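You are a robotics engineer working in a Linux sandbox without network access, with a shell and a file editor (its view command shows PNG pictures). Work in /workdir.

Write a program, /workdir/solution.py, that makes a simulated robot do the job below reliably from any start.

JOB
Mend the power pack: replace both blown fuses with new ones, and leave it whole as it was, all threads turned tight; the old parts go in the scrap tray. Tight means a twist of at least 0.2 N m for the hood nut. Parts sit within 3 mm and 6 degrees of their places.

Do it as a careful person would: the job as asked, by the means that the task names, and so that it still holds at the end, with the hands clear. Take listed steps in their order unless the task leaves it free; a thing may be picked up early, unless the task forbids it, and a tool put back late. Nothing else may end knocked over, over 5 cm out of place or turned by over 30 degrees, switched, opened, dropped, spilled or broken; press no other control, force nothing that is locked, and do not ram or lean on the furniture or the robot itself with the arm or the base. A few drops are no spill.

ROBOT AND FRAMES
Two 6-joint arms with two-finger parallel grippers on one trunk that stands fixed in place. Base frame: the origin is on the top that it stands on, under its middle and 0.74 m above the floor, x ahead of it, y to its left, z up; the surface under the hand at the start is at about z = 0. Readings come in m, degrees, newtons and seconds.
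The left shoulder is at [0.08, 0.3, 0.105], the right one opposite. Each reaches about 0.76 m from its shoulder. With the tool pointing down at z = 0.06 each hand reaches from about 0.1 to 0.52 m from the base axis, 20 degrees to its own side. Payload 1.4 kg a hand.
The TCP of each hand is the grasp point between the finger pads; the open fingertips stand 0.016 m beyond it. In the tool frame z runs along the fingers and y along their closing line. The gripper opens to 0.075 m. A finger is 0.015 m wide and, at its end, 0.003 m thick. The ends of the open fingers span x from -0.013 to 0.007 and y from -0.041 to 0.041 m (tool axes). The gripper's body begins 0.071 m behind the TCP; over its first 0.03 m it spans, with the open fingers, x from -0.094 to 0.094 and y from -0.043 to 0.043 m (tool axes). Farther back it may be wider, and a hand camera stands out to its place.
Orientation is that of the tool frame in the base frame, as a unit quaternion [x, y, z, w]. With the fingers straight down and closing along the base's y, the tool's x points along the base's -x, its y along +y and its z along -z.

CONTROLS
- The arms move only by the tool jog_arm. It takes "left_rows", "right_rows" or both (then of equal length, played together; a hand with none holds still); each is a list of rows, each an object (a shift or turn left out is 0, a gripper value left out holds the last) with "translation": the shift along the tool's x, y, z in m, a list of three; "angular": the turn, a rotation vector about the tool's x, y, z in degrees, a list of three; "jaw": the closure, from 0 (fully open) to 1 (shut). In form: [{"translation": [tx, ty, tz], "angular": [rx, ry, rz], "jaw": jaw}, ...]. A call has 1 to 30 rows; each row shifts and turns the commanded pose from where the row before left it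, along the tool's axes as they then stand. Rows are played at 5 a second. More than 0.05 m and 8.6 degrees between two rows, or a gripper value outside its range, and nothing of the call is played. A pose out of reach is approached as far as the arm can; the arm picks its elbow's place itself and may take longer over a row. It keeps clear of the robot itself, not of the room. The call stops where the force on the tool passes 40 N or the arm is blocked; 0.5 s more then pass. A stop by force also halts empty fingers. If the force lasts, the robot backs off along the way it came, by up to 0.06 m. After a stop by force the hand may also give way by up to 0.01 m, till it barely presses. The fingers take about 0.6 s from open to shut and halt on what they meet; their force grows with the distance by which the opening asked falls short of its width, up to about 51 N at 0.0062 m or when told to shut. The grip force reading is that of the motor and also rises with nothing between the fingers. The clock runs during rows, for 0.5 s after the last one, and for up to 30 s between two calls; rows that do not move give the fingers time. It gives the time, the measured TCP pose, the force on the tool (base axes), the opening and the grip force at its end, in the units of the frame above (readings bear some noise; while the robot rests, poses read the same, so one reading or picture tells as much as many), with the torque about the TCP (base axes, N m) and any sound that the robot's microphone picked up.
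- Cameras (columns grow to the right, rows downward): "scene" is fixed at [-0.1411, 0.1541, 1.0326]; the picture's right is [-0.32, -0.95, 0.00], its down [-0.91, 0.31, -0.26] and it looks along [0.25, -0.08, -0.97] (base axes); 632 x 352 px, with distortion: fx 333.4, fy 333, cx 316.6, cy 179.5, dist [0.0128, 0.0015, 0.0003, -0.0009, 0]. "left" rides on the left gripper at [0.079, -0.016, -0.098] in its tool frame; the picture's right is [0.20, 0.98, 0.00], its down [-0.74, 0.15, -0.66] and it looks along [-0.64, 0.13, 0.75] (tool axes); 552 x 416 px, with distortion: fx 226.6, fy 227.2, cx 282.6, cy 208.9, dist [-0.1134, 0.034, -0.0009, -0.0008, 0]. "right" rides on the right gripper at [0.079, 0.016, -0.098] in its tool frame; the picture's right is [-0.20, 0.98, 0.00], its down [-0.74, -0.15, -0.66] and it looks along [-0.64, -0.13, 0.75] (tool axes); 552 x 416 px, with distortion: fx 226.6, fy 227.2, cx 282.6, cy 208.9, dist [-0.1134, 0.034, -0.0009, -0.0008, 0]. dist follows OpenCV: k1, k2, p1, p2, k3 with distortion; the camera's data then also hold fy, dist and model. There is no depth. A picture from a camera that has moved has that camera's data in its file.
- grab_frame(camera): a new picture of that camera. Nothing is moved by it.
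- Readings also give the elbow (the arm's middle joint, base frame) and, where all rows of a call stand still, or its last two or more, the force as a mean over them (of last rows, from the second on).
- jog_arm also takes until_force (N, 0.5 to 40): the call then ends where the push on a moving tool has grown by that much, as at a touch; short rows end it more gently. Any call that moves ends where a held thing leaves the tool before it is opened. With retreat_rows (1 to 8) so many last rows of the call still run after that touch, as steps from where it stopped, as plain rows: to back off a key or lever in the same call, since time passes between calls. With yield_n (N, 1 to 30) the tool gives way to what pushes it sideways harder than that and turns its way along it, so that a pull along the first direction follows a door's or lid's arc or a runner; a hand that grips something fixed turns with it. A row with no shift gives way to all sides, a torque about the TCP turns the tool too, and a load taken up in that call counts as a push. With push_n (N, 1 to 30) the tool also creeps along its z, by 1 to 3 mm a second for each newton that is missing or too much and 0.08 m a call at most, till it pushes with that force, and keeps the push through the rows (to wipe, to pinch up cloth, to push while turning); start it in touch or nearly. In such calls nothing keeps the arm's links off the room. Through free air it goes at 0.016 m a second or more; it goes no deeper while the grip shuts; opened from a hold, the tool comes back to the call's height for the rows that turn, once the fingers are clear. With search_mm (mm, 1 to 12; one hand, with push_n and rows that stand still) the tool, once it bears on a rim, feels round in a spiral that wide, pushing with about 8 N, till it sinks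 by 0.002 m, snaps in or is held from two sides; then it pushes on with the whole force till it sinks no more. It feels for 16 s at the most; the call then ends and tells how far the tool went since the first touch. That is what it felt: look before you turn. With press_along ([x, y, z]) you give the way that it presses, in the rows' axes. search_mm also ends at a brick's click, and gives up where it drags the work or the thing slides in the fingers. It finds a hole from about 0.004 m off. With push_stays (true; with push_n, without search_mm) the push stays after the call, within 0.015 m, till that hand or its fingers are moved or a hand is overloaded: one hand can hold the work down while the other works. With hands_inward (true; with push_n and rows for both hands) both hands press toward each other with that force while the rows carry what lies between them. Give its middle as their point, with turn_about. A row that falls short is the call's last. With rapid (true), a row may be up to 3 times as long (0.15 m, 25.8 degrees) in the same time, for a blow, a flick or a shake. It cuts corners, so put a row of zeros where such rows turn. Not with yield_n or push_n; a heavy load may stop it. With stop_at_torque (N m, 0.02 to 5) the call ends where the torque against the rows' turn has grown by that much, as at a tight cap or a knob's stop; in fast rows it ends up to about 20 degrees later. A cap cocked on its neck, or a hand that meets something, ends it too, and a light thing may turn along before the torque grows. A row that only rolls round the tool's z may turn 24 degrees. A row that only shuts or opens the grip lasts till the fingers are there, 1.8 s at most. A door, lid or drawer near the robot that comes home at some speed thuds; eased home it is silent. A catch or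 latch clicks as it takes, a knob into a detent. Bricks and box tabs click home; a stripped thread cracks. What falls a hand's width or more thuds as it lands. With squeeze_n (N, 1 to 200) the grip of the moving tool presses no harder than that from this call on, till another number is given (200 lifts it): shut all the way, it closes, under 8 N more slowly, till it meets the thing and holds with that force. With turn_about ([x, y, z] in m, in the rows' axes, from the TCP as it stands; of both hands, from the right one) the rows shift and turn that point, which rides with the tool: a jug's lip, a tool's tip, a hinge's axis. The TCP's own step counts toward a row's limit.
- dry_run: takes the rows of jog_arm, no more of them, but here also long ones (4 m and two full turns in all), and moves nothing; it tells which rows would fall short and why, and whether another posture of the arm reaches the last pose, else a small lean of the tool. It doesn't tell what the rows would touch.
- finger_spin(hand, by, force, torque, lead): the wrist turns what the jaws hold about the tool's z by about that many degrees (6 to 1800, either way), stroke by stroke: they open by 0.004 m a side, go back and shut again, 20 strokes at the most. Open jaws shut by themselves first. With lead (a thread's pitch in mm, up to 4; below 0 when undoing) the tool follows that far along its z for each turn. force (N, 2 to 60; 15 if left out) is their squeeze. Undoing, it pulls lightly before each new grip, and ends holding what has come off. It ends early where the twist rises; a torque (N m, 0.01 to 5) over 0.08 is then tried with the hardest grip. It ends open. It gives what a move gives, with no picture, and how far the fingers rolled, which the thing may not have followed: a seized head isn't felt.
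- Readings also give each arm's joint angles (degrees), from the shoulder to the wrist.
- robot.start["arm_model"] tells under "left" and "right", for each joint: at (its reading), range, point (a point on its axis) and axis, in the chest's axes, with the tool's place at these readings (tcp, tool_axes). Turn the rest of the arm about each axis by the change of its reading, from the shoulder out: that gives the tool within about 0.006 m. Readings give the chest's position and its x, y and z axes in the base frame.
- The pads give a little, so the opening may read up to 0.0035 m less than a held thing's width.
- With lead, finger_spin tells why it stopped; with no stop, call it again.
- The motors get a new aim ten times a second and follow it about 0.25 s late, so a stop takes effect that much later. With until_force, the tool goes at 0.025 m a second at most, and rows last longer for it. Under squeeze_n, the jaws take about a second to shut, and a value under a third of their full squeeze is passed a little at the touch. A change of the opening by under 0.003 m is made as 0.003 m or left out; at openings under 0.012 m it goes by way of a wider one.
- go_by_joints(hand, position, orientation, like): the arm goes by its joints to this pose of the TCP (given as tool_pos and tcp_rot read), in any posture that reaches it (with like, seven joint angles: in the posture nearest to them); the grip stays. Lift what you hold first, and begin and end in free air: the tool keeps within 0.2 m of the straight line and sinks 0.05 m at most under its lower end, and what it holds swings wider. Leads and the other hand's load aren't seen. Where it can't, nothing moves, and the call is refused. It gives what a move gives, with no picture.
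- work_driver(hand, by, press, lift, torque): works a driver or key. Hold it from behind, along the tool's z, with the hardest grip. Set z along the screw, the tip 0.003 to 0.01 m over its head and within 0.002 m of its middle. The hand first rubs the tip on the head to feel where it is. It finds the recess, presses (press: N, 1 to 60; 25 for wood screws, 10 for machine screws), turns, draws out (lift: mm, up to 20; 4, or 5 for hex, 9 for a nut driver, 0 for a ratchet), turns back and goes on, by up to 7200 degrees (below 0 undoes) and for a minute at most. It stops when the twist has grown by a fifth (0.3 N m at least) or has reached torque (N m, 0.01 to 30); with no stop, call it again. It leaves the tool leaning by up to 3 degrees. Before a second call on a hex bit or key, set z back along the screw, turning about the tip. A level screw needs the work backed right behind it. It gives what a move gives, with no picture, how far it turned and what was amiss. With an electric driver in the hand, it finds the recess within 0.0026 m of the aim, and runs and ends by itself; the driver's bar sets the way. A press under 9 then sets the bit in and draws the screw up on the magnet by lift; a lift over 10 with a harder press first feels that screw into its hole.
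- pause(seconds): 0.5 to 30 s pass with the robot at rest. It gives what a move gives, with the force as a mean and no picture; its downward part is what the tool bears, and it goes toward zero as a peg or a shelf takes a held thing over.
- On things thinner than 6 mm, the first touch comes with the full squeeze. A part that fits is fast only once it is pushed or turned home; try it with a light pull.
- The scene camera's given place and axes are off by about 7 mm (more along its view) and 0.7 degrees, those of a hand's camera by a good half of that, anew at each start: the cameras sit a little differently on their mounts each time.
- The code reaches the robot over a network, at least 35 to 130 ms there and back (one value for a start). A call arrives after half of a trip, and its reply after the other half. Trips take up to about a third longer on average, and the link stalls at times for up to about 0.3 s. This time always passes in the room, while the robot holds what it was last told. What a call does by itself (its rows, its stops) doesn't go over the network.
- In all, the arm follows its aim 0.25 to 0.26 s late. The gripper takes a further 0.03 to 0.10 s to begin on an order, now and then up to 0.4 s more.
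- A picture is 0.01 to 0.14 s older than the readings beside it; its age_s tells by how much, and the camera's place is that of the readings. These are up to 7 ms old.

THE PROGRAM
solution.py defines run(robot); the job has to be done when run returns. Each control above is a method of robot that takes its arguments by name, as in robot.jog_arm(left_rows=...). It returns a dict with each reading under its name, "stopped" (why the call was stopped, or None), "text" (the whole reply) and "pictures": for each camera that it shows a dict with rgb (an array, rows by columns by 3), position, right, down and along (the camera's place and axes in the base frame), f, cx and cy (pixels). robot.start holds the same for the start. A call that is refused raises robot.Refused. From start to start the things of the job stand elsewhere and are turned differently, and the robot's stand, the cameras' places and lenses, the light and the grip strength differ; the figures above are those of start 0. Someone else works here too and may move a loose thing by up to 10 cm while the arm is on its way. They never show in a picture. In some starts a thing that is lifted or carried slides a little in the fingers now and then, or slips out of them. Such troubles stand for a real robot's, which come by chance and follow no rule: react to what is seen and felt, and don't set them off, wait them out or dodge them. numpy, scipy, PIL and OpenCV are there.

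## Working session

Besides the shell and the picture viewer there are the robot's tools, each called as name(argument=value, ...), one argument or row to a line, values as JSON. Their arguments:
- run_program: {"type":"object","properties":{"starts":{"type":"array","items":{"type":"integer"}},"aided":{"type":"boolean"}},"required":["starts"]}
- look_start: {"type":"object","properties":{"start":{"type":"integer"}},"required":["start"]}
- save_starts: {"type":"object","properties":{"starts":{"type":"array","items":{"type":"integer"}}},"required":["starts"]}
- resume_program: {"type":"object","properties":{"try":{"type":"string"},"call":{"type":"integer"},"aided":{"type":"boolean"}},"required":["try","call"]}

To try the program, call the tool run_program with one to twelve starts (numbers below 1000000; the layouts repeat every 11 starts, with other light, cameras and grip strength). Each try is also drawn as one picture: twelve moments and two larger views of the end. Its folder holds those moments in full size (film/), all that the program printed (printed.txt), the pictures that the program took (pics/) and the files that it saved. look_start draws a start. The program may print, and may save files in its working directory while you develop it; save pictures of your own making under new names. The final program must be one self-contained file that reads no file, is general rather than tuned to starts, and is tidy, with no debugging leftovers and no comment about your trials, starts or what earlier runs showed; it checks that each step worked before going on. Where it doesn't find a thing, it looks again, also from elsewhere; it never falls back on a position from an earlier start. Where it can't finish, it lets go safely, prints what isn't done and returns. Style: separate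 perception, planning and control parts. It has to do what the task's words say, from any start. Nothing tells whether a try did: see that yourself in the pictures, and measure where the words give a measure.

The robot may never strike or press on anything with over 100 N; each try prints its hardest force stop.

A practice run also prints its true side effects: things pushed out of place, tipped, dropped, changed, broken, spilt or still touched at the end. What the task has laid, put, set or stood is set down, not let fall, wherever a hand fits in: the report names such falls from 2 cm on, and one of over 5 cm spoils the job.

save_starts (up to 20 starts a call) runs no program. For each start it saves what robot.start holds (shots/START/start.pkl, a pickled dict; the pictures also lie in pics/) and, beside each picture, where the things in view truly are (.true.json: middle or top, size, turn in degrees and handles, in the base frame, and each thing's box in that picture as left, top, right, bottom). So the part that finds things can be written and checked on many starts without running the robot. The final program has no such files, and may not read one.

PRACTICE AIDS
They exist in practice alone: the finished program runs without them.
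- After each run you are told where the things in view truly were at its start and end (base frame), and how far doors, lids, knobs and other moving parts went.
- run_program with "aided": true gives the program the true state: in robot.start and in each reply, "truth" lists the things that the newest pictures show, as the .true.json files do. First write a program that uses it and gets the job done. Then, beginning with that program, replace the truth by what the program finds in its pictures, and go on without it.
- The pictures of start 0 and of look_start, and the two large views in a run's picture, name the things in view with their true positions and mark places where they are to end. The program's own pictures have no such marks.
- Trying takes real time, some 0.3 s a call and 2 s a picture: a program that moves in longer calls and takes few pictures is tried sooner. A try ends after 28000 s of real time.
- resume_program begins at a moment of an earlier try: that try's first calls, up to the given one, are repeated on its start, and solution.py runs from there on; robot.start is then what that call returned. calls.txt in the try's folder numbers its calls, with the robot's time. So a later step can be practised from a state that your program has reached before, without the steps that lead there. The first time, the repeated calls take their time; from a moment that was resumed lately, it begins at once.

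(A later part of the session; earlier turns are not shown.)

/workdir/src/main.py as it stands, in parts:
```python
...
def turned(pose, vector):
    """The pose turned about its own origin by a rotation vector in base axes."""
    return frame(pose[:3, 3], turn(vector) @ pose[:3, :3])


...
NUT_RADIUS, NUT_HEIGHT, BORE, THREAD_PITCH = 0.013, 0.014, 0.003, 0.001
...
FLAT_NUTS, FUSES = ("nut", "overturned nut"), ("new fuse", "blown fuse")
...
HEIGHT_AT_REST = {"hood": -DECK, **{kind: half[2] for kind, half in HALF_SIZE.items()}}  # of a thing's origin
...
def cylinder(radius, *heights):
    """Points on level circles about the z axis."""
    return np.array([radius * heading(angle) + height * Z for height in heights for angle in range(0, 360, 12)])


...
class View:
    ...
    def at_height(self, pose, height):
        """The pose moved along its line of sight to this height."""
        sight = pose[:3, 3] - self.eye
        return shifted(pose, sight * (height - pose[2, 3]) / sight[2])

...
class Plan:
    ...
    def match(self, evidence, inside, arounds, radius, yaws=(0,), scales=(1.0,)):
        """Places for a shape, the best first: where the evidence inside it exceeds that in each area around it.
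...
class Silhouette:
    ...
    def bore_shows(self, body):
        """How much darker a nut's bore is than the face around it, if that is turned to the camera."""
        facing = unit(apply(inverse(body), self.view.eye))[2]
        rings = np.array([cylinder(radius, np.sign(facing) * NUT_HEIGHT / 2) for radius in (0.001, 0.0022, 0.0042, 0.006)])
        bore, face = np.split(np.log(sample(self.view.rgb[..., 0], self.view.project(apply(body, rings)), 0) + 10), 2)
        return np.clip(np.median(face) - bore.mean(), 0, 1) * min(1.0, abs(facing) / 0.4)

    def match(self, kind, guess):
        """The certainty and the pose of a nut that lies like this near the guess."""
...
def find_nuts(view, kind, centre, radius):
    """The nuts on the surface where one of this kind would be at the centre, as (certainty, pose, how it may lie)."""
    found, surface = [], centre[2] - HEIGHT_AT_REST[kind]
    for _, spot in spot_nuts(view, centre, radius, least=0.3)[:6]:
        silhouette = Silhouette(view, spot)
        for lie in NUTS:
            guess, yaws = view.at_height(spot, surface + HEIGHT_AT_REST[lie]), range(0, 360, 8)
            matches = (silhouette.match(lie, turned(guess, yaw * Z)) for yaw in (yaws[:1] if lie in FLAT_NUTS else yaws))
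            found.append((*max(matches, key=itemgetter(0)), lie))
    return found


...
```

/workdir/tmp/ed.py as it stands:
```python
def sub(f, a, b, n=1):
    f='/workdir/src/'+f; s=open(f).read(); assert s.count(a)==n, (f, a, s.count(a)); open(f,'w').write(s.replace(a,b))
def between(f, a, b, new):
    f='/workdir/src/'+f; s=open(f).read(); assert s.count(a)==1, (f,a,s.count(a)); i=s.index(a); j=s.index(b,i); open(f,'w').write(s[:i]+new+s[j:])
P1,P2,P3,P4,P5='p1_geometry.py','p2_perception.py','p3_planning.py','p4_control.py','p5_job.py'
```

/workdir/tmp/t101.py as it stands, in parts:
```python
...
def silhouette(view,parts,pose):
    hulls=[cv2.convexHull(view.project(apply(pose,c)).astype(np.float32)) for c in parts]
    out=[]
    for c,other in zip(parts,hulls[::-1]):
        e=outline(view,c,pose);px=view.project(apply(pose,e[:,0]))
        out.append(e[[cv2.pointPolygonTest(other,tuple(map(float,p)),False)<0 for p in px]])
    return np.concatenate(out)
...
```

```bash
cd /workdir/src; sed -n 651,790p p2_perception.py
```

```text
    def surfaces(self, kind):
        """Where a loose thing can lie, the highest first, as {name: (pose at the height of its origin, half size)}."""
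        hood = self.hood
        tops = {"hood": (hood.pose if hood.place in ("pack", "table") else None, HOOD_TOP, PACK_HALF),
                "board": (self.pack if hood.place != "pack" else None, DECK, BOARD_HALF - 0.003),
                "rest": (self.rest, REST_BASE, REST_HALF), "tray": (self.tray, TRAY_FLOOR, TRAY_HALF),
                "table": (TABLE_MIDDLE, 0.0, TABLE_HALF)}
        return {name: (shifted(pose, (height + HEIGHT_AT_REST[kind]) * Z), half)
                for name, (pose, height, half) in tops.items() if pose is not None}

    def locate(self, view, kind, near, radius):
        """The nuts or fuses that a view shows within this radius of a pose, as (certainty, pose, kind, surface)."""
        surfaces, find = self.surfaces(kind), find_nuts if kind in NUTS else find_fuses

        def surface_under(pose):
            under = (name for name, (top, half) in surfaces.items() if all(np.abs(inverse(top) @ pose)[:2, 3] < half))
            return next(under, None)

        found = []
        for name, (top, half) in surfaces.items():
            size = np.linalg.norm(half)
            if apart(top, near) < radius + size:
                centre, reach = (top, size) if size < radius else (levelled(near, top[2, 3]), radius)
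                unscreened = view.behind(self.screens(top[2, 3] - HEIGHT_AT_REST[kind]))
                found += [(*seen, name) for seen in find(unscreened, kind, centre[:3, 3], reach)
                          if surface_under(seen[1]) == name and apart(seen[1], near) < radius]
        return found

    def sees(self, thing, views, radius=None):
        """Notes where these views show a loose thing, if they do: anywhere, or within a radius of where it was."""
        if thing.kind == "hood":
            return self.sees_loose_hood(views[0])
        alike = self.all(*NUTS) if thing.kind in NUTS else self.all(thing.kind)
        others = [other.pose for other in alike if other is not thing and other.place]
        found = []
        for view in views:
            region = (thing.pose, radius) if radius else (view.pose, 0.28)
            for certainty, pose, kind, surface in self.locate(view, thing.kind, *region):
                if all(apart(view.at_height(pose, other[2, 3]), other) > 0.014 for other in others):
                    thing.hints.append((certainty, pose, kind, surface))
                    expected = thing.place is not None and apart(pose, thing.pose) < 0.006
                    if certainty + 0.23 * (expected and kind == thing.kind) > SURE:
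                        found.append((certainty + 0.3 * expected + 0.08 * (kind == thing.kind), pose, kind, surface))
        if found:
            self.note(thing, *max(found, key=itemgetter(0))[1:])
        return bool(found)

    def follow_hints(self, thing):
        """Takes a thing that no view was sure of to be where the doubtful sightings agree most."""
        def backing(hint):
            return hint[0] + sum(other[0] ** 2 for other in thing.hints if apart(other[1], hint[1]) < 0.015)

        if thing.hints:
            self.note(thing, *max(thing.hints, key=backing)[1:])

    def note(self, thing, pose, kind, surface):
        """Takes a sighting of a nut or a fuse over. A nut may have fallen back onto a stud."""
        if kind in FUSES:
            pose = aligned(pose, thing.pose)
        elif kind in FLAT_NUTS:
            pose = level(pose[:3, 3], yaw_of(thing.pose))
        thing.pose, thing.kind, thing.place = pose, kind, surface
        for stud in STUDS if kind in NUTS and surface in ("hood", "board") else ():
            if apart(pose, self.pack @ frame(stud)) < 0.01:
                thing.pose, thing.kind, thing.place = levelled(self.pack @ frame(stud), NUT_FREE), "nut", "pack"

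    def hides(self, view, thing):
        """Whether something tall stands between the camera and where a thing is thought to be."""
        view = view.behind(self.screens(thing.pose[2, 3] - HEIGHT_AT_REST[thing.kind]))
        return thing.kind != "hood" and view.sees(view.project(corners_of(boxes_of(thing)[0]))).mean() < 0.7

    def sees_loose_hood(self, view):
        """Notes whether the hood lies on the table, has fallen back into its seat or is askew on top of something."""
        hood, on_table = self.hood, HEIGHT_AT_REST["hood"]
        heights = (hood.pose[2, 3],) if hood.place else (on_table, on_table / 2, 0.0)
        sought = (find_hood(view, levelled(hood.pose, height), *reach)
                  for reach in ((0.03, 8), (0.16, 46)) for height in heights)
        pose = next((pose for pose in sought if pose is not None), None)
        if pose is None:
            return False
        if tilt_of(pose) < 5 and pose[2, 3] < on_table + 0.01:
            hood.pose, hood.place = levelled(pose, on_table), "table"
        elif tilt_of(pose) < 3 and apart(pose, self.pack) < 0.012 and abs(pose[2, 3]) < 0.007:
            self.mount(hood, hood.seat)
        else:
            hood.pose, hood.place = pose, "askew"
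        return True

    def sees_tray(self, views):
        """Notes where these views show the tray, if they do. What lies in it has moved with it."""
        certainty, tray = max((find_tray(view.behind(self.screens())) for view in views), key=itemgetter(0))
        if certainty < 0.5:
            return False
        if self.tray is not None:
            tray = aligned(tray, self.tray)
            self.move_things(("tray",), tray @ inverse(self.tray))
        self.tray = tray
        return True

    def sight_pack(self, view, far=False):
        """The pack's pose by its hood or its board, or None. It is sought near where it was, or farther off."""
        view = view.behind([corners_of(boxes_of(thing)[0]) for thing in self.things if thing.place == "hand"])
        if self.hood.place == "pack":
            pose = find_hood(view, self.pack, *((0.14, 46) if far else (0.02, 4)))
        else:
            guess = find_slab(view, boardness, BOARD_HALF, DECK, self.pack[:3, 3], 0.12)[1] if far else self.pack
            pose = find_board(view, aligned(guess, self.pack))
        if pose is not None:
            self.move_things(("pack", "clips", "board"), levelled(pose) @ inverse(self.pack))
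            self.pack = levelled(pose)
        return pose

    def move_things(self, places, motion):
        for thing in self.things:
            if thing.place in places:
                thing.pose = motion @ thing.pose

    def mount(self, thing, seat):
        thing.seat, thing.pose, thing.place = seat, self.pack @ seat, "pack"

    def turn_pack_round(self):
        """The pack's front is where its back was taken to be."""
        self.pack = self.pack @ HALF_TURN
        for thing in self.things:
            thing.seat = HALF_TURN @ thing.seat

    def free_seats(self, seats, but):
        """Those of these places on the pack that no other thing is mounted in."""
        taken = [thing.pose for thing in self.things if thing.place == "pack" and thing not in (but, self.hood)]
        return [seat for seat in seats if all(apart(self.pack @ seat, pose) > 0.02 for pose in taken)]
```

```bash
cd /workdir/src; cat p5_job.py
```

```text
# ======================================================================================
# The job
# ======================================================================================

ATTEMPTS, SEARCHES = 8, 3  # for one step
HOOD_LIFT, HOOD_CARRY = 0.063, 0.085  # to where it is just off the studs, and well clear of them
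OBSTRUCTED = 0.0125  # a touch this far above a surface is not the surface
NUT_SEATS = [frame((*stud[:2], NUT_SEATED)) for stud in STUDS]
FUSE_SEATS = [frame(holder) for holder in HOLDERS]


class Job:
    def __init__(self, robot):
        self.robot = robot
        self.arms = [Arm(robot, side) for side in ("left", "right")]
        self.hood = Thing("hood")
        self.nuts, self.blown, self.new = ([Thing(kind), Thing(kind)] for kind in ("nut", "blown fuse", "new fuse"))
        self.world = World(things=[self.hood, *self.nuts, *self.blown, *self.new])
        self.views = []  # of the first look round
        self.tours = 0

    def steps(self):
        """All that is to be done, as (what, how, with which thing)."""
        def twice(what, how, things):
            return [(what.format(which), how, thing) for which, thing in zip(("first", "second"), things)]

        return [("draw the hands back", self.draw_back),
                ("find the pack", self.find_pack),
                ("find the tray and the new fuses", self.map_table),
                *twice("take the {} nut off", self.remove_nut, self.nuts),
                ("take the hood off", self.open_pack),
                *twice("put the {} blown fuse in the tray", self.scrap_fuse, self.blown),
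                *twice("fit the {} new fuse", self.fit_fuse, self.new),
                ("put the hood back", self.fit_hood),
                *twice("screw the {} nut tight", self.fit_nut, self.nuts)]

    def attempt(self, what, how, *things):
        """Does one step, starting it afresh from wherever things are after a trouble. Returns whether it got done."""
        troubles = []
        while len(troubles) < ATTEMPTS and troubles.count(NotFound) < SEARCHES:
            try:
                if troubles:
                    self.get_clear()
                how(*things)
                return True
            except (Trouble, self.robot.Refused) as trouble:
                print(f"Trying to {what}: {trouble}.")
                troubles.append(type(trouble))
        return False

    # ---- moving ----------------------------------------------------------------------

    def arm_of(self, kinematics):
        return next(arm for arm in self.arms if arm.kinematics is kinematics)

    def arm_near(self, pose):
        return min(self.arms, key=lambda arm: arm.kinematics.radius(pose))

    def withdraw(self, arm):
        home = station(arm.kinematics, *HOME)
        if apart(arm.pose, home) > 0.03 and not arm.go(home, self.world):
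            raise Trouble(f"the {arm.side} hand finds no way back")

    def try_to_go(self, arm, goal, opening=None, then=()):
        """Takes one hand to a goal, with the other one out of its way. Returns whether there was a way."""
        if goal is None:
            return False
        self.withdraw(next(other for other in self.arms if other is not arm))
        return arm.go(goal, self.world, opening, then)

    def hover(self, arm, tool, height, opening=None):
        """Takes a hand to above a pose on the pack."""
        if not self.try_to_go(arm, within_reach(arm.kinematics, shifted(tool, height * Z)), opening):
            raise Trouble(f"the {arm.side} hand finds no way to the pack")

    def get_clear(self):
        """Lets go of what is mounted and lifts the hands out of where they were at work."""
        for arm in self.arms:
            arm.stop_pressing()
            if arm.is_shut and arm.held is None:
                arm.release(arm.opening + 0.012)
            height = HOOD_GRIP_HEIGHT + HOOD_CARRY if arm.held is self.hood else LOOKOUT_HEIGHT
            rise = min(HOOD_CARRY, height - arm.pose[2, 3])
            if rise > 0.01:
                arm.move(within_reach(arm.kinematics, shifted(arm.pose, rise * Z)), step=0.008)

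    def draw_back(self):
        for arm in self.arms:
            arm.leave_start()

    def finish(self):
        for arm in self.arms:
            if arm.held is not None:
                self.park(arm)
            self.withdraw(arm)

    def let_go(self):
        """Lowers what is still held onto whatever is under it."""
        for arm in self.arms:
            if arm.held is not None:
                above_table = arm.held.pose[2, 3] - HEIGHT_AT_REST[arm.held.kind]
                arm.press(shifted(arm.pose, -(above_table + 0.007) * Z), until_force=6)
                arm.stop_pressing()
                arm.release(arm.opening + 0.012)
                arm.back_off(0.05)

    # ---- looking ---------------------------------------------------------------------

    def find_pack(self):
        """Looks round, finds the pack and measures the joints' offsets on it."""
        shots, sightings = [], []
        aside = (0, 12, -12, 22, -22)[self.tours % 5]
        self.tours += 1
        for arm, (bearing, radius, spin) in itertools.product(self.arms, TOUR):
            if self.try_to_go(arm, station(arm.kinematics, bearing + aside / 2, radius, spin - aside), FULL_OPENING):
                shots.append((arm, arm.read, arm.look()))
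        pack = find_pack([view for _, _, view in shots])
        if pack is None:
            raise Trouble("the pack is not in sight")
        self.note_closed_pack(pack)
        self.note_table([view for _, _, view in shots])
        for arm in reversed(self.arms):
            for pose in pack_lookouts(arm.kinematics, pack):
                if self.try_to_go(arm, pose):
                    shots.append((arm, arm.read, arm.look()))
                    hood = find_hood(shots[-1][2], pack, radius=0.05)
                    if hood is not None:
                        sightings.append((arm.kinematics, arm.read, inverse(hood) @ arm.pose))
            if sum(kinematics is arm.kinematics for kinematics, _, _ in sightings) < 2:
                raise Trouble(f"the {arm.side} camera doesn't make out the hood")
        self.note_closed_pack(calibrate_joints(sightings, pack))
        for arm, read, view in shots:
            view.pose = arm.kinematics.true_pose(read) @ arm.mount
        self.views = [view for _, _, view in shots]

    def note_closed_pack(self, pose):
        """Its front is taken to face the robot till it is open. The hood's x points away from the arm that lifts it."""
        world = self.world
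        world.pack = aligned(pose, level((0, 0, 0), -90))
        world.mount(self.hood, inverse(world.pack) @ facing(self.arm_near(pose).kinematics, pose) @ HALF_TURN)
        for nut, seat in zip(self.nuts, NUT_SEATS):
            world.mount(nut, seat)

    def note_table(self, views):
        world = self.world
        world.leaflet = None
        world.table = TableMap([view.behind(world.screens()) for view in views])
        world.leaflet = world.table.find_leaflet()

    def map_table(self):
        world = self.world
        self.note_table(self.views)
        score, rest = max((find_slab(view.behind(world.screens()), woodenness, REST_HALF, REST_BASE, view.eye, 0.2)
                           for view in self.views), key=itemgetter(0))
        world.rest = rest if score > 0.72 else None
        if not world.sees_tray(self.views):
            self.search(world.pack, "tray", world.sees_tray)
        for fuse in self.new:
            fuse.pose = world.pack
            if not world.sees(fuse, self.views):
                self.search_for(fuse)

    def search(self, near, what, sees):
        """Looks over the table with both hands' cameras, beginning near a pose, till a view shows what is sought."""
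        for kinematics, pose in lookouts([arm.kinematics for arm in self.arms], near):
            arm = self.arm_of(kinematics)
            if self.try_to_go(arm, pose) and sees([arm.look()]):
                return
        raise NotFound(f"the {what} is nowhere to be seen")

    def search_for(self, thing):
        world = self.world
        thing.place, thing.hints = None, []
        for seat in world.free_seats(FUSE_SEATS, thing) if thing.kind in FUSES and self.hood.place != "pack" else ():
            if apart(thing.pose, world.pack @ seat) < 0.06 and self.holder_is_filled(seat):
                thing.seat, thing.pose, thing.place = seat, world.pack @ seat, "clips"
                return
        try:
            self.search(thing.pose, thing.kind, lambda views: world.sees(thing, views))
        except NotFound:
            world.follow_hints(thing)
            raise

    def holder_is_filled(self, seat, arm=None):
        """Looks at a holder from above, or with this arm from where it is."""
        if arm is None:
            arm = self.arm_near(self.world.pack @ seat)
            self.hover(arm, ClipWork(arm, self.world.pack @ seat).tool(), 0.03, ClipWork.OPENING)
        view, pack = self.look_at_pack(arm)
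        return shows_fuse(view, pack @ seat)

    def look_at_pack(self, arm):
        """A view, and the pack's pose as this arm has it in this posture. The hand stays where it is."""
        world, known, start = self.world, self.world.pack, arm.pose
        for by in (0, 0.015 * Z, 0.02 * (Z + X), 0.02 * (Z - X)):
            if np.any(by):
                arm.move(within_reach(arm.kinematics, shifted(start, by)))
            view = arm.look()
            pose = world.sight_pack(view)
            if pose is None:
                pose = world.sight_pack(view, far=True)
            if pose is not None:
                break
        else:
            self.get_clear()
            self.search(known, "pack", lambda views: world.sight_pack(views[0], far=True) is not None)
            raise Trouble(f"the {arm.side} camera didn't make out the pack")
        if apart(pose, known) > 0.015:
            raise Trouble("the pack has been moved")
        if np.any(by):
            arm.move(start)
        return view, pose

    def slide_of_held(self, arm, view):
        """Measures where the held thing is in the fingers. Returns by how much that has changed."""
        thing = arm.held
        along_pads = np.abs(arm.hold[0, :3].round())
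        if thing.kind == "hood":
            pose = find_hood(view, thing.pose, radius=0.015, turns=4)
            shows = pose is not None
        elif thing.kind == "new fuse" and along_pads[0]:
            pose, shows = fit_rims(view, thing.pose)
        else:
            pose, share = best_fit(view, thing.kind, thing.pose, (*0.003 * along_pads, 0, 0, 0), along_pads)
            shows = share > 0.33
        if not shows:
            return np.inf
        slide = distance_between(pose, thing.pose)
        arm.carry(thing, inverse(arm.pose) @ pose, arm.is_square)
        return slide

    # ---- picking up and setting down -------------------------------------------------

    def approach(self, thing, arms):
        """Takes a hand to just short of a loose thing, for the best grasp that can be reached: if possible with one
        of these arms, and unlike those that have failed."""
        def cost_of(plan):
            cost, kinematics, grasp = plan
            return cost + 100 * (self.arm_of(kinematics) not in arms) + 8 * thing.tried.count((kinematics, grasp.yaw))

        plans = plan_grasps(self.world, thing, [arm.kinematics for arm in self.arms])
        for _ in range(min(len(plans), 40)):
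            plans.sort(key=cost_of)
            _, kinematics, grasp = plans.pop(0)
            thing.tried.append((kinematics, grasp.yaw))
            arm, tool = self.arm_of(kinematics), grasp.tool(thing)
            if self.try_to_go(arm, backed_off(kinematics, tool, 0.05), grasp.opening, then=[tool]):
                return arm, grasp
        thing.place = None
        raise Trouble(f"no hand gets at the {thing.kind}")

    def close_in(self, arm, grasp, thing, tolerance):
        """Comes down on a thing in stages, looking at each. Returns whether it is still where the grasp was planned."""
        planned, kind = thing.pose, thing.kind
        for distance in (0.025, 0.01, None):
            view = arm.look()
            if not self.world.sees(thing, [view], 0.13) and not self.world.hides(view, thing):
                thing.place = None
                return False
            moved = distance_between(planned, thing.pose) > tolerance or angle_between(planned, thing.pose) > 15
            if moved or thing.kind != kind:
                return False
            if distance is not None:
                arm.reach(grasp.tool(thing) @ frame(-distance * Z))
        return True

    def touch_down(self, arm, grasp, thing):
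        """Feels for the surface under a thing, and moves the thing along its line of sight to the height felt."""
        sight = apply(arm.pose, arm.mount[:3, 3]) - thing.pose[:3, 3]
        for again in (False, True, True):
            if again:
                arm.reach(shifted(grasp.tool(thing), (0.01 + grasp.standoff) * Z))
            rise = arm.touch(shifted(grasp.tool(thing), grasp.standoff * Z))
            thing.pose = shifted(thing.pose, sight * rise / sight[2])
            if abs(rise) < 0.003:
                break
        arm.settle(shifted(grasp.tool(thing), grasp.standoff * Z))

    def pick_up(self, thing, arms):
        """Picks up a loose thing, with one of these arms if they can. Returns the arm."""
        for failures in range(ATTEMPTS):
            if thing.place is None:
                self.search_for(thing)
            if thing.place == "pack":
                raise Trouble(f"the {thing.kind} sits on the pack")
            if thing.place == "clips":
                return self.pull_fuse(arms[0], thing)
            arm, grasp = self.approach(thing, arms)
            if self.close_in(arm, grasp, thing, 0.006 + 0.003 * failures):
                break
            arm.back_off(0.04)
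        else:
            raise Trouble(f"the {thing.kind} isn't where it was seen")
        if thing.kind == "hood":
            arm.move(grasp.tool(thing))
        else:
            self.touch_down(arm, grasp, thing)
            if grasp.roll:  # so that the hand sinks as its lower finger slides in
                arm.press(shifted(arm.pose, -(grasp.standoff + 0.002) * Z))
        self.take_hold(arm, grasp, thing)
        thing.tried.clear()
        arm.back_off(0.04)
        return arm

    def take_hold(self, arm, grasp, thing):
        arm.grip(NutWork.SQUEEZE if thing.kind in NUTS else 200)
        check_width(arm, grasp.width, thing.kind)
        arm.carry(thing, grasp.hold(thing, arm.pose), grasp.is_square(thing.kind))
        if thing.kind not in NUTS[1:]:
            self.slide_of_held(arm, arm.look())
        if thing.kind == "new fuse":
            arm.is_square &= ClipWork.suits(arm.hold)

    def set_down(self, arm, places, surface, still_there=lambda: True):
        """Sets the held thing down at the best of these places, unless a last look from above speaks against it."""
        thing, world = arm.held, self.world
        opening = arm.opening + 0.012
        for tool in plan_set_downs(world, arm.kinematics, thing, arm.hold, opening, places)[:30]:
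            if self.try_to_go(arm, backed_off(arm.kinematics, tool, 0.05), then=[tool]):
                break
        else:
            raise Trouble(f"there is no place for the {thing.kind}")
        if not still_there():
            return
        arm.move(shifted(tool, 0.012 * Z))
        if arm.touch(tool) > OBSTRUCTED:
            raise Trouble(f"something is in the way of the {thing.kind}")
        arm.press(shifted(arm.pose, 0.002 * Z))  # so that the fingers don't drag the surface along as they open
        arm.release(opening, surface)
        thing.pose = levelled(thing.pose, world.surfaces(thing.kind)[surface][0][2, 3])
        thing.spots.append(thing.pose)
        arm.back_off(0.05)
        if not world.sees(thing, [arm.look()], 0.13):
            self.search_for(thing)

    def park(self, arm, taker=None):
        """Sets the held thing down on the table, within reach of the arm that is to take it from there."""
        world, lifter = self.world, self.arm_near(self.world.pack).kinematics
        for_hood = table_places(world, self.hood, lifter, lifter)[:1] if self.hood.place == "pack" else []
        keep_free = [part for _, pose in for_hood for part in boxes_of(Thing("hood", pose))]
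        self.set_down(arm, table_places(world, arm.held, arm.kinematics, (taker or arm).kinematics, keep_free), "table")

    def turn_nut(self, arm):
        """Sets the held nut down with the hand leant the other way, a quarter turn nearer to upright."""
        nut = arm.held
        nut.kind = NUTS[NUTS.index(nut.kind) - 1]
        leant = Grasp(2 * NUT_RADIUS, 0, 0, TURNING_LEANS[1]).tool(Thing(nut.kind))
        arm.carry(nut, frame(arm.hold[:3, 3], leant[:3, :3].T), square=False)
        self.park(arm)

    def fetch(self, thing, arms, square=True):
        """Gets a loose thing into one of these hands, by way of the table if need be. Returns the arm."""
        for _ in range(ATTEMPTS):
            arm = next((arm for arm in self.arms if arm.held is thing), None) or self.pick_up(thing, arms)
            if arm.is_square and thing.kind in NUTS[1:]:
                self.turn_nut(arm)
            elif arm in arms and (arm.is_square or not square):
                return arm
            else:
                self.park(arm, arm if arm in arms else arms[0])
        raise Trouble(f"there is no good grasp of the {thing.kind}")

    def put_aside(self, thing, arm):
        for _ in range(ATTEMPTS):
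            if thing.place == "table":
                return
            self.park(self.fetch(thing, [arm], square=False))
        raise Trouble(f"the {thing.kind} doesn't stay on the table")

    # ---- taking the pack apart -------------------------------------------------------

    def remove_nut(self, nut):
        arm = self.arm_near(self.world.pack @ nut.seat)
        if nut.place == "pack":
            self.get_round_nut(arm, nut).undo()
            arm.back_off(0.02)
        self.put_aside(nut, arm)

    def get_round_nut(self, arm, nut):
        """Brings the open fingers down on both sides of a nut on its stud."""
        yaw = yaw_over_stud(arm.kinematics, self.world.pack, nut.pose)
        self.hover(arm, NutWork(arm, nut, nut.pose[:3, 3]).tool(yaw), 0.025, NutWork.OPENING)
        view, pack = self.look_at_pack(arm)
        pose, share = fit_shape(view, "nut", pack @ inverse(self.world.pack) @ nut.pose, ON_THE_LEVEL)
        if share < 0.4:
            nut.place = None
            raise Trouble("the nut isn't on its stud")
        nut.pose = levelled(pose, nut.pose[2, 3])
        work = NutWork(arm, nut, nut.pose[:3, 3])
        arm.move(work.tool(yaw, 0.002), step=0.008)
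        return work

    def remove_hood(self):
        """Ends with a look at the open pack from where the hood is held over it, and returns that."""
        hood, world = self.hood, self.world
        arm = self.arm_near(world.pack)
        if hood.place == "pack":
            self.hover(arm, HOOD_GRASP.tool(hood), 0.03, HOOD_GRASP.opening)
            hood.pose = self.look_at_pack(arm)[1] @ hood.seat
            arm.reach(HOOD_GRASP.tool(hood), tolerance=0.001)
            self.take_hold(arm, HOOD_GRASP, hood)
            arm.move(shifted(arm.pose, HOOD_LIFT * Z), step=0.007)
            arm.move(within_reach(arm.kinematics, shifted(arm.pose, (HOOD_CARRY - HOOD_LIFT) * Z)))
            self.slide_of_held(arm, arm.look())
        self.put_aside(hood, arm)
        self.hover(arm, HOOD_GRASP.tool(Thing("hood", world.pack @ hood.seat)), 0.045, FULL_OPENING)
        return self.look_at_pack(arm)

    def open_pack(self):
        """The clips tell which side is the pack's front."""
        view, pack = self.remove_hood()
        if clips_seen(view, pack @ HALF_TURN) > clips_seen(view, pack):
            self.world.turn_pack_round()
        for fuse, seat in zip(self.blown, FUSE_SEATS):
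            self.world.mount(fuse, seat)

    def scrap_fuse(self, fuse):
        world = self.world
        arm = self.arm_near(world.tray)
        if fuse.place == "pack":
            self.pull_fuse(arm, fuse)
        for _ in range(ATTEMPTS):
            if fuse.place == "tray":
                return
            self.fetch(fuse, [arm], square=False)
            self.set_down(arm, tray_places(world, fuse), "tray", lambda: self.tray_unmoved(arm))
        raise Trouble("the blown fuse doesn't get into the tray")

    def pull_fuse(self, arm, fuse):
        """Takes a fuse out of its clips, or off their tops. Returns the arm."""
        self.hover(arm, ClipWork(arm, fuse.pose).tool(), 0.03, ClipWork.OPENING)
        arm.reach(ClipWork(arm, self.look_at_pack(arm)[1] @ fuse.seat).tool(up=0.013))
        ClipWork(arm, self.look_at_pack(arm)[1] @ fuse.seat).pull(fuse)
        return arm

    def tray_unmoved(self, arm):
        known = self.world.tray
        if not self.world.sees_tray([arm.look()]):
            self.search(known, "tray", self.world.sees_tray)
            return False
        return apart(known, self.world.tray) < 0.008 and angle_between(known, self.world.tray) < 10

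    # ---- putting it together again ---------------------------------------------------

    def fit_fuse(self, fuse):
        world, arm = self.world, None
        if fuse.place != "pack":
            arm = self.fetch(fuse, self.arms)
            seats = world.free_seats(FUSE_SEATS, fuse)
            fuse.seat = min(seats, key=lambda seat: arm.kinematics.radius(world.pack @ seat))
            self.insert_fuse(arm, fuse)
        if not self.holder_is_filled(fuse.seat, arm):
            fuse.place = None
            raise Trouble("the new fuse isn't in its holder")

    def insert_fuse(self, arm, fuse):
        self.hover(arm, ClipWork(arm, self.world.pack @ fuse.seat).ready(), 0.02)
        for _ in range(2):
            view, pack = self.look_at_pack(arm)
            if 0.002 < self.slide_of_held(arm, view) < np.inf:
                arm.is_square = False
                raise Trouble("the fuse has slid in the fingers")
            work = ClipWork(arm, pack @ fuse.seat)
            arm.reach(work.ready())
        arm.is_square = False  # a push that fails twists it in the fingers
        work.push_in()
        arm.release(work.OPENING)
        self.world.mount(fuse, fuse.seat)
        arm.back_off(0.025)

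    def fit_hood(self):
        hood = self.hood
        arm = self.arm_near(self.world.pack)
        seat = self.remove_hood()[1] @ hood.seat
        seat = levelled(seat, seat[2, 3])
        self.fetch(hood, [arm])
        self.hover(arm, seat @ inverse(arm.hold), HOOD_CARRY)
        for aside in feeling_round((0.002, 6)):
            for height in (0.017,) if aside.any() else (HOOD_LIFT, 0.017):
                if self.slide_of_held(arm, arm.look()) == np.inf:
                    raise Trouble("the hood can't be made out in the fingers")
                tool = shifted(seat, aside) @ inverse(arm.hold)
                arm.reach(shifted(tool, height * Z))
            arm.press(shifted(tool, -0.004 * Z))
            if arm.pose[2, 3] < tool[2, 3] + 0.003:
                break
        else:
            raise Trouble("the hood doesn't go over the studs")
        arm.stop_pressing()
        arm.release(HOOD_GRASP.opening)
        self.world.mount(hood, hood.seat)
        arm.back_off(0.04)
        seen = self.look_at_pack(arm)[1]
        if seen[2, 3] - seat[2, 3] > 0.003 or tilt_of(seen) > 3:
            raise Trouble("the hood doesn't sit flat")

    def fit_nut(self, nut):
        arm = self.arm_near(self.world.pack @ nut.seat)
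        if nut.place == "pack":
            work = self.get_round_nut(arm, nut)
            work.regrip(work.high, work.SQUEEZE)
        else:
            work = self.set_on_stud(arm, nut)
        if not work.do_up():
            work.undo()
            raise Trouble("the nut jammed short of its seat")
        arm.back_off(0.025)

    def set_on_stud(self, arm, nut):
        world = self.world
        self.fetch(nut, [arm])
        seat = min(world.free_seats(NUT_SEATS, nut), key=lambda seat: apart(seat, nut.seat))
        on_stud = levelled(world.pack @ seat, NUT_FREE)
        tool = level(on_stud[:3, 3], yaw_over_stud(arm.kinematics, world.pack, on_stud) + 180) @ inverse(arm.hold)
        self.hover(arm, tool, 0.03)
        view, pack = self.look_at_pack(arm)
        if self.slide_of_held(arm, view) > 0.0012:
            arm.is_square = False
            raise Trouble("the nut has slid in the fingers")
        stud = levelled(seat, STUD_TOP)
        tip, share = fit_shape(view, "stud", pack @ stud, (0.0015, 0.0015, 0, 0, 0, 0), reaches=(3, 2, 1.5))
        stud = inverse(pack) @ tip if share > 0.4 else stud
        arm.move(shifted(tool, 0.012 * Z), step=0.008)
        tip = self.look_at_pack(arm)[1] @ stud
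        work = NutWork(arm, nut, tip[:3, 3] + (NUT_FREE - STUD_TOP) * Z)
        work.start_thread()
        return work


def run(robot):
    job = Job(robot)
    steps = job.steps()
    while steps and job.attempt(*steps[0]):
        steps.pop(0)
    if not job.attempt("get the hands clear", job.finish):
        job.attempt("let go", job.let_go)
    print("Not done: " + "; ".join(step[0] for step in steps) if steps else "The power pack is mended.")
```

```bash
cd /workdir/src; PYTHONPATH=/workdir/tmp python3 - <<'EOF'
from ed import *
sub(P2,'''        rings = np.array([cylinder(radius, np.sign(facing) * NUT_HEIGHT / 2) for radius in (0.001, 0.0022, 0.0042, 0.006)])
''','''        end = np.sign(facing) * NUT_HEIGHT / 2
        rings = np.array([cylinder(radius, end) for radius in (0.001, 0.0022, 0.0042, 0.006)])
''',1)
sub(P2,'''            guess, yaws = view.at_height(spot, surface + HEIGHT_AT_REST[lie]), range(0, 360, 8)
            matches = (silhouette.match(lie, turned(guess, yaw * Z)) for yaw in (yaws[:1] if lie in FLAT_NUTS else yaws))
''','''            guess = view.at_height(spot, surface + HEIGHT_AT_REST[lie])
            yaws = (0,) if lie in FLAT_NUTS else range(0, 360, 8)
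            matches = (silhouette.match(lie, turned(guess, yaw * Z)) for yaw in yaws)
''',1)
EOF
python3 build.py; awk 'length>120' main.py; python3 /workdir/tmp/unused.py; cat /workdir/tmp/t124.py; echo ------; cat /workdir/tmp/t135.py; echo -----; cat /workdir/tmp/t29.py; cat /workdir/tmp/ld.py
```

```text
unused: ['run']
attrs []
undefined set()
from ld import *
R=pickle.load(open('t123.p','rb'))
for run in sorted({r[0] for r in R}):
    cl=[]
    rs=[r for r in R if r[0]==run]
    T={(n,tuple(np.round(c,2))) for r in rs for n,c in r[4] if 'fuse' in n and 'rest' not in n}
    print(run,len(rs),T)
    for r in rs:
        for c,p,k,su in r[3]:
            for x in cl:
                if apart(x[0],p)<0.02 and x[1]==su: x[2].append(c);break
            else: cl.append([p,su,[c]])
    for p,su,cs in cl: print('   ',(p[:3,3]*1e3).round(),su,np.round(sorted(cs)[::-1][:12],2))
------
from t29 import *
from multiprocessing import Pool
cv2.setNumThreads(1)
S=pickle.load(open('nutset2.p','rb'))
def one(a):
    f,c,t=a;v=load(f);t0=time.process_time()
    found=find_nuts(v,'nut',np.append(c[:2],0.007),0.025)
    ty=[o['yaw'] for o in v.truth if 'centre' in o and np.allclose(o['centre'],c)][0];s=v.eye-c
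    old=None
    if t<15 and found:
        p=max((x for x in found if x[2]=='nut'),key=lambda x:x[0])[1];q,sh=fit_shape(v,'nut',p,ON_THE_LEVEL)
        if sh>0.6: old=apart(p,q)
    return f,c,t,ty,found,time.process_time()-t0,np.degrees(np.arccos(s[2]/np.linalg.norm(s))),np.linalg.norm(s),old
with Pool(2) as p: R=p.map(one,S,8)
pickle.dump(R,open('t135.p','wb'))
print('none',[r[0][14:] for r in R if not r[4]]);R=[r for r in R if r[4]];print('time',np.mean([r[5] for r in R]))
def tk(t): return 'nut' if t<15 else 'overturned nut' if t>160 else 'nut on edge'
ye=[]
for f,c,t,ty,h,_,th,d,_ in R:
    b=max(h,key=lambda x:x[0]);own=max(x[0] for x in h if x[2]==tk(t))
    if b[2]!=tk(t) and (th>20 or b[0]-own>0.06) or own<0.52: print(f[14:],tk(t),'th%.0f d%.2f'%(th,d),b[2],'%.2f own %.2f'%(b[0],own))
    if tk(t)==b[2]=='nut on edge': ye.append(abs(wrapped(yaw_of(b[1])-ty-90,180)))
print(np.percentile(ye,[50,90,97,100]),np.percentile([r[8] for r in R if r[8]],[50,90,99,100]))
for k in NUTS: print(k,np.percentile([max(x[0] for x in r[4] if x[2]==k) for r in R if tk(r[2])==k],[0,2,10,50,90]))
-----
from ld import *
import main
class Refused(Exception): pass
class In(pickle.Unpickler):
    def persistent_load(self,key): return None if key=='robot' else getattr(main,key)
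def state(f): return In(open(glob.glob('/workdir/runs/'+f)[0],'rb')).load()[0]
if __name__=='__main__':
    job=state('039_start7/step6*');w=job.world;ims=[]
    for n in sorted(glob.glob('/workdir/runs/039_start7/*tray_unmoved.pkl'))[:2]:
        v=load(n).behind(w.screens());plan=Plan.around(np.array([0.19,0.155,0.011]),0.12,0.001);rgb,seen=plan.lay_out(v)
        ims+=[bgr(rgb*(0.4+0.6*seen[...,None])),np.dstack([(redness(rgb)*255).astype(np.uint8)]*3)]
    print(P(w.tray));tile(ims,'a.png',4,1)
import sys,time,json,glob,pickle,os; sys.path.insert(0,'/workdir/src'); sys.path.insert(0,'/workdir')
from main import *
from tile import tile
np.set_printoptions(precision=4,suppress=True,linewidth=170)
def P(pose):
    if pose is None: return "None"
    return "(%.1f %.1f %.1f | yaw %.1f tilt %.1f)" % (*(pose[:3, 3] * 1e3), yaw_of(pose), min(tilt_of(pose), 180 - tilt_of(pose)))
def load(f,offsets=None):
    d=pickle.load(open(f,'rb'));k=Kinematics(d['side']);k.offsets=d['offsets'] if offsets is None else offsets[d['side']]
    pose=k.true_pose(d['read']);v=View(d['pic'],pose@d['mount'],d['tint'] if 'tint' in d else camera_tint(d['pic'],d['opening'],d['mount']));v.block(apply(pose,c) for c in hand_parts(d['opening']))
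    v.d=d;v.tool=pose;v.name=os.path.basename(f)[:-4];v.truth=d['truth'];return v
def survey_views(run,cal=True):
    pack,off=pickle.load(open(run+'/calib.p','rb'))
    return pack,[load(f,off if cal else {'left':np.zeros(6),'right':np.zeros(6)}) for f in sorted(glob.glob(run+'/*_run.pkl'))]
def bgr(rgb): return np.clip(rgb,0,255).astype(np.uint8)[:,:,::-1].copy()
def truth(v,name):
    return [level(t['centre'],t['yaw']) for t in v.truth if t['name']==name and 'centre' in t]
TP=level((0.135,-0.06,0),-90)
def truth_in(v,name,pack): return [pack@inverse(TP)@t for t in truth(v,name)]
def crop(v,point,half=45,sc=4):
    u=v.project(np.asarray(point));M=np.array([[sc,0,-(u[0]-half)*sc],[0,sc,-(u[1]-half)*sc]])
    return cv2.warpAffine(bgr(v.rgb),M,(2*half*sc,2*half*sc),flags=cv2.INTER_CUBIC),M
def dots(im,M,px,col=(0,0,255)):
    for p in np.reshape(px,(-1,2)):
        q=M[:,:2]@p+M[:,2];cv2.circle(im,(int(round(q[0])),int(round(q[1]))),1,col,-1)
def true_world(vs,pack):
    w=World(pack=pack);w.things.append(Thing('hood',pack));fs={}
    for v in vs:
        for t in truth_in(v,'scrap tray',pack): w.tray=shifted(t,-t[2,3]*Z)
        for t in truth_in(v,'fuse rest',pack): w.rest=shifted(t,-t[2,3]*Z)
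        for t in truth_in(v,'power pack leaflet',pack): w.leaflet=shifted(t,-t[2,3]*Z)@frame((0,-0.096,0))
        for t in truth_in(v,'new fuse',pack): fs[tuple(t[:3,3].round(3))]=t
    w.fuses=list(fs.values());return w
def rel(a,b):
    if a is None: return 'None'
    d=inverse(b)@a;return '(%5.1f %5.1f %5.1f %5.1f)'%(*(d[:3,3]*1e3),(yaw_of(d)+90)%180-90)
```

```bash
cd /workdir; ls runs | tail -50 | tr '\n' ' '; cat src/x_job.py; cat src/x_drop.py; cat src/rs.sh
```

```text
048_start52 048_start53 049_start55 049_start56 049_start57 049_start58 049_start59 049_start60 049_start61 049_start62 049_start63 049_start64 049_start65 050_start100 050_start101 050_start102 050_start103 050_start104 050_start105 050_start106 050_start107 050_start108 050_start109 050_start110 051_start55 052_start55 053_start66 053_start67 053_start68 053_start69 053_start70 053_start71 053_start72 053_start73 053_start74 053_start75 053_start76 054_start74 055_start120 055_start121 055_start122 055_start123 055_start124 055_start125 055_start126 055_start127 055_start128 055_start129 055_start130 056_start130 ATTEMPTS = 5
_print = print


def print(*a):
    log("   PRINT", *a)
    _print(f"#{CALLS[0]}", *a)


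RESUME = None
LAST = 99
_fs, _bf = fit_shape, best_fit


def best_fit(view, kind, guess, *a, **k):
    import sys
    out = _bf(view, kind, guess, *a, **k)
    if not sys._getframe(1).f_code.co_name.startswith(("<", "find_fuses", "find_nuts", "fit_on_edge", "best_fit")):
        log("   best_fit", kind, "moved", ((inverse(guess) @ out[0])[:3, 3] * 1e3).round(1), "%.2f" % out[1])
    return out


def fit_shape(view, kind, guess, *a, **k):
    import sys
    out = _fs(view, kind, guess, *a, **k)
    if not sys._getframe(1).f_code.co_name.startswith(("<", "find_fuses", "find_nuts", "fit_on_edge", "best_fit")):
        log("   fit_shape", kind, "moved", ((inverse(guess) @ out[0])[:3, 3] * 1e3).round(1), "%.2f" % out[1])
    return out


_fr = fit_rims


def fit_rims(view, guess):
    import sys
    out = _fr(view, guess)
    if not sys._getframe(1).f_code.co_name.startswith(("<", "find_fuses", "find_nuts", "fit_on_edge", "best_fit")):
        log("   best_fit new fuse", "moved", ((inverse(guess) @ out[0])[:3, 3] * 1e3).round(1), "%d" % out[1])
    return out


traced(Job, "slide_of_held", lambda o: "%.1f" % (o * 1e3))
traced(NutWork, "do_up")
traced(ClipWork, "push_in")
_sees = World.sees


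def sees(self, thing, views, radius=None):
    ok = _sees(self, thing, views, radius)
    log("   sees", thing.kind, ok, thing.place, P(thing.pose))
    return ok


World.sees = sees
traced(World, "sees_tray")
traced(Job, "approach", lambda o: (o[0].side, o[1]))
_detour = WayFinder.detour


def detour(self):
    t = time.process_time()
    way = _detour(self)
    log("   detour room %.0f" % (self.step * 1e3 - 10), way and len(way), "%.1fs" % (time.process_time() - t))
    return way


WayFinder.detour = detour
_press = Arm.press


def press(self, goal, *a, **k):
    import sys
    out = _press(self, goal, *a, **k)
    f = sys._getframe(1)
    if f.f_code.co_name in ("lay_on", "push_in"):
        w = f.f_locals["self"]
        log("   clip along %.1f lateral %.1f rise %.1f" % (*(inverse(w.seat) @ self.held.pose)[:2, 3] * 1e3, w.rise() * 1e3))
    return out


Arm.press = press
traced(Arm, "touch", lambda o: "%.1f" % (o * 1e3))


def show_truth():
    if TRUTH[0]:
        log("   TRUTH", *["%s%s%s/%s" % (o["name"].replace("power pack ", "").replace(" ", ""), [round(x * 1e3) for x in o["centre"]], o["yaw"], o["tilt"])
                          for o in TRUTH[0] if "centre" in o and "leaflet" not in o["name"]])


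def run(robot):
    robot = Proxy(robot)
    first = 0
    if RESUME:
        job, first, CALLS[0] = load_state(RESUME, robot)
    else:
        job = Job(robot)
    try:
        for i, (what, how, *things) in enumerate(job.steps()):
            if i < first:
                continue
            if i > LAST:
                return
            views, job.views = job.views, job.views if i < 3 else []
            dump_state((job, i, CALLS[0]), f"step{i}_{CALLS[0]}.p")
            job.views = views
            STEP_START[0] = CALLS[0]
            log("=====", i, what, "call", CALLS[0])
            ok = job.attempt(what, how, *things)
            log("   time", robot.last.get("t"))
            show_truth()
            if not ok:
                print("FAILED", i, what)
                return
        job.attempt("finish", job.finish)
        print("done", CALLS[0])
    except Exception:
        print("step", i, traceback.format_exc()[-300:])
exec(open('/workdir/src/x_job.py').read())
_play2 = Arm.play
RNG = [None]
DROP = {"nut": 0.5, "new fuse": 0.3, "blown fuse": 0.25}
DROPS = [0]


def play(self, aims, opening=None, **options):
    import sys
    if RNG[0] is None:
        RNG[0] = np.random.default_rng(int(np.asarray(self.robot.start["pictures"]["scene"]["rgb"]).sum()))
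    thing = self.held
    if thing is not None and sys._getframe(1).f_code.co_name == "go" and DROPS[0] < 4 and not getattr(thing, "dropped", 0):
        if RNG[0].random() < DROP.get(thing.kind, 0):
            DROPS[0] += 1
            thing.dropped = 1
            k = int(RNG[0].integers(0, len(aims)))
            if k:
                _play2(self, aims[:k], opening, **options)
            where = P(thing.pose)
            thing.place = self.held = None
            _play2(self, aims[k:k + 2], self.opening + 0.008)
            self.robot.pause(seconds=2)
            STEP_START[0] = CALLS[0]
            raise Trouble(f"LET FALL {thing.kind} at {where}")
    return _play2(self, aims, opening, **options)


Arm.play = play
#!/bin/bash
# usage: rs.sh RUN STEP   (no args: no resume)
cd /workdir/src
if [ -z "$1" ]; then sed -i 's|^RESUME = .*|RESUME = None|' x_job.py; else f=$(ls /workdir/runs/$1*/step$2_*.p | tail -1); echo $f; sed -i "s|^RESUME = .*|RESUME = '$f'|" x_job.py; fi
python3 build.py x_job.py
```

```bash
cd /workdir/tmp; cat t123.py; ls /workdir/runs/053_start67 | sed 's/[0-9]*//' | sort | uniq -c | sort -rn | head -30; ls /workdir/runs/053_start67/*.p
```

```text
from t29 import *
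from multiprocessing import Pool
def one(args):
    run,st,f,kind=args
    w=state(run+f'/step{st}_*').world;v=load(f)
    return run,v.name,kind,[(c,p,k,su) for c,p,k,su in w.locate(v,kind,v.pose,0.28) if c>0.25],[(t['name'],t['centre']) for t in v.truth if 'centre' in t]
jobs=[]
for run,st,a,b,kind in (('053_start67',9,450,660,'new fuse'),('053_start66',9,430,660,'new fuse'),('053_start74',6,240,400,'blown fuse'),('053_start75',6,425,560,'blown fuse')):
    if not glob.glob(f'/workdir/runs/{run}/step{st}_*'): st-=1
    jobs+=[(run,st,f,kind) for f in sorted(glob.glob(f'/workdir/runs/{run}/*search.pkl')) if a<=int(os.path.basename(f).split('_')[0])<=b]
print(len(jobs))
pickle.dump(Pool(2).map(one,jobs,4),open('t123.p','wb'))
     52 _l_search.pkl
     42 _r_search.pkl
     15 _r_close_in.pkl
      9 _l_close_in.pkl
      8 _r_look_at_pack.pkl
      8 _r_find_pack.pkl
      8 _l_find_pack.pkl
      6 _r_take_hold.pkl
      5 _l_look_at_pack.pkl
      4 _r_set_down.pkl
      3 _l_tray_unmoved.pkl
      3 _l_set_down.pkl
      2 _l_take_hold.pkl
      1 step9_412.p
      1 step8_315.p
      1 step7_292.p
      1 step6_225.p
      1 step5_198.p
      1 step4_128.p
      1 step3_60.p
      1 step2_60.p
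      1 step1_6.p
      1 step0_0.p
      1 solution.py
      1 printed.txt
      1 pics
      1 log.txt
      1 film.png
      1 film
      1 calls.txt
/workdir/runs/053_start67/step0_0.p
/workdir/runs/053_start67/step1_6.p
/workdir/runs/053_start67/step2_60.p
/workdir/runs/053_start67/step3_60.p
/workdir/runs/053_start67/step4_128.p
/workdir/runs/053_start67/step5_198.p
/workdir/runs/053_start67/step6_225.p
/workdir/runs/053_start67/step7_292.p
/workdir/runs/053_start67/step8_315.p
/workdir/runs/053_start67/step9_412.p
```

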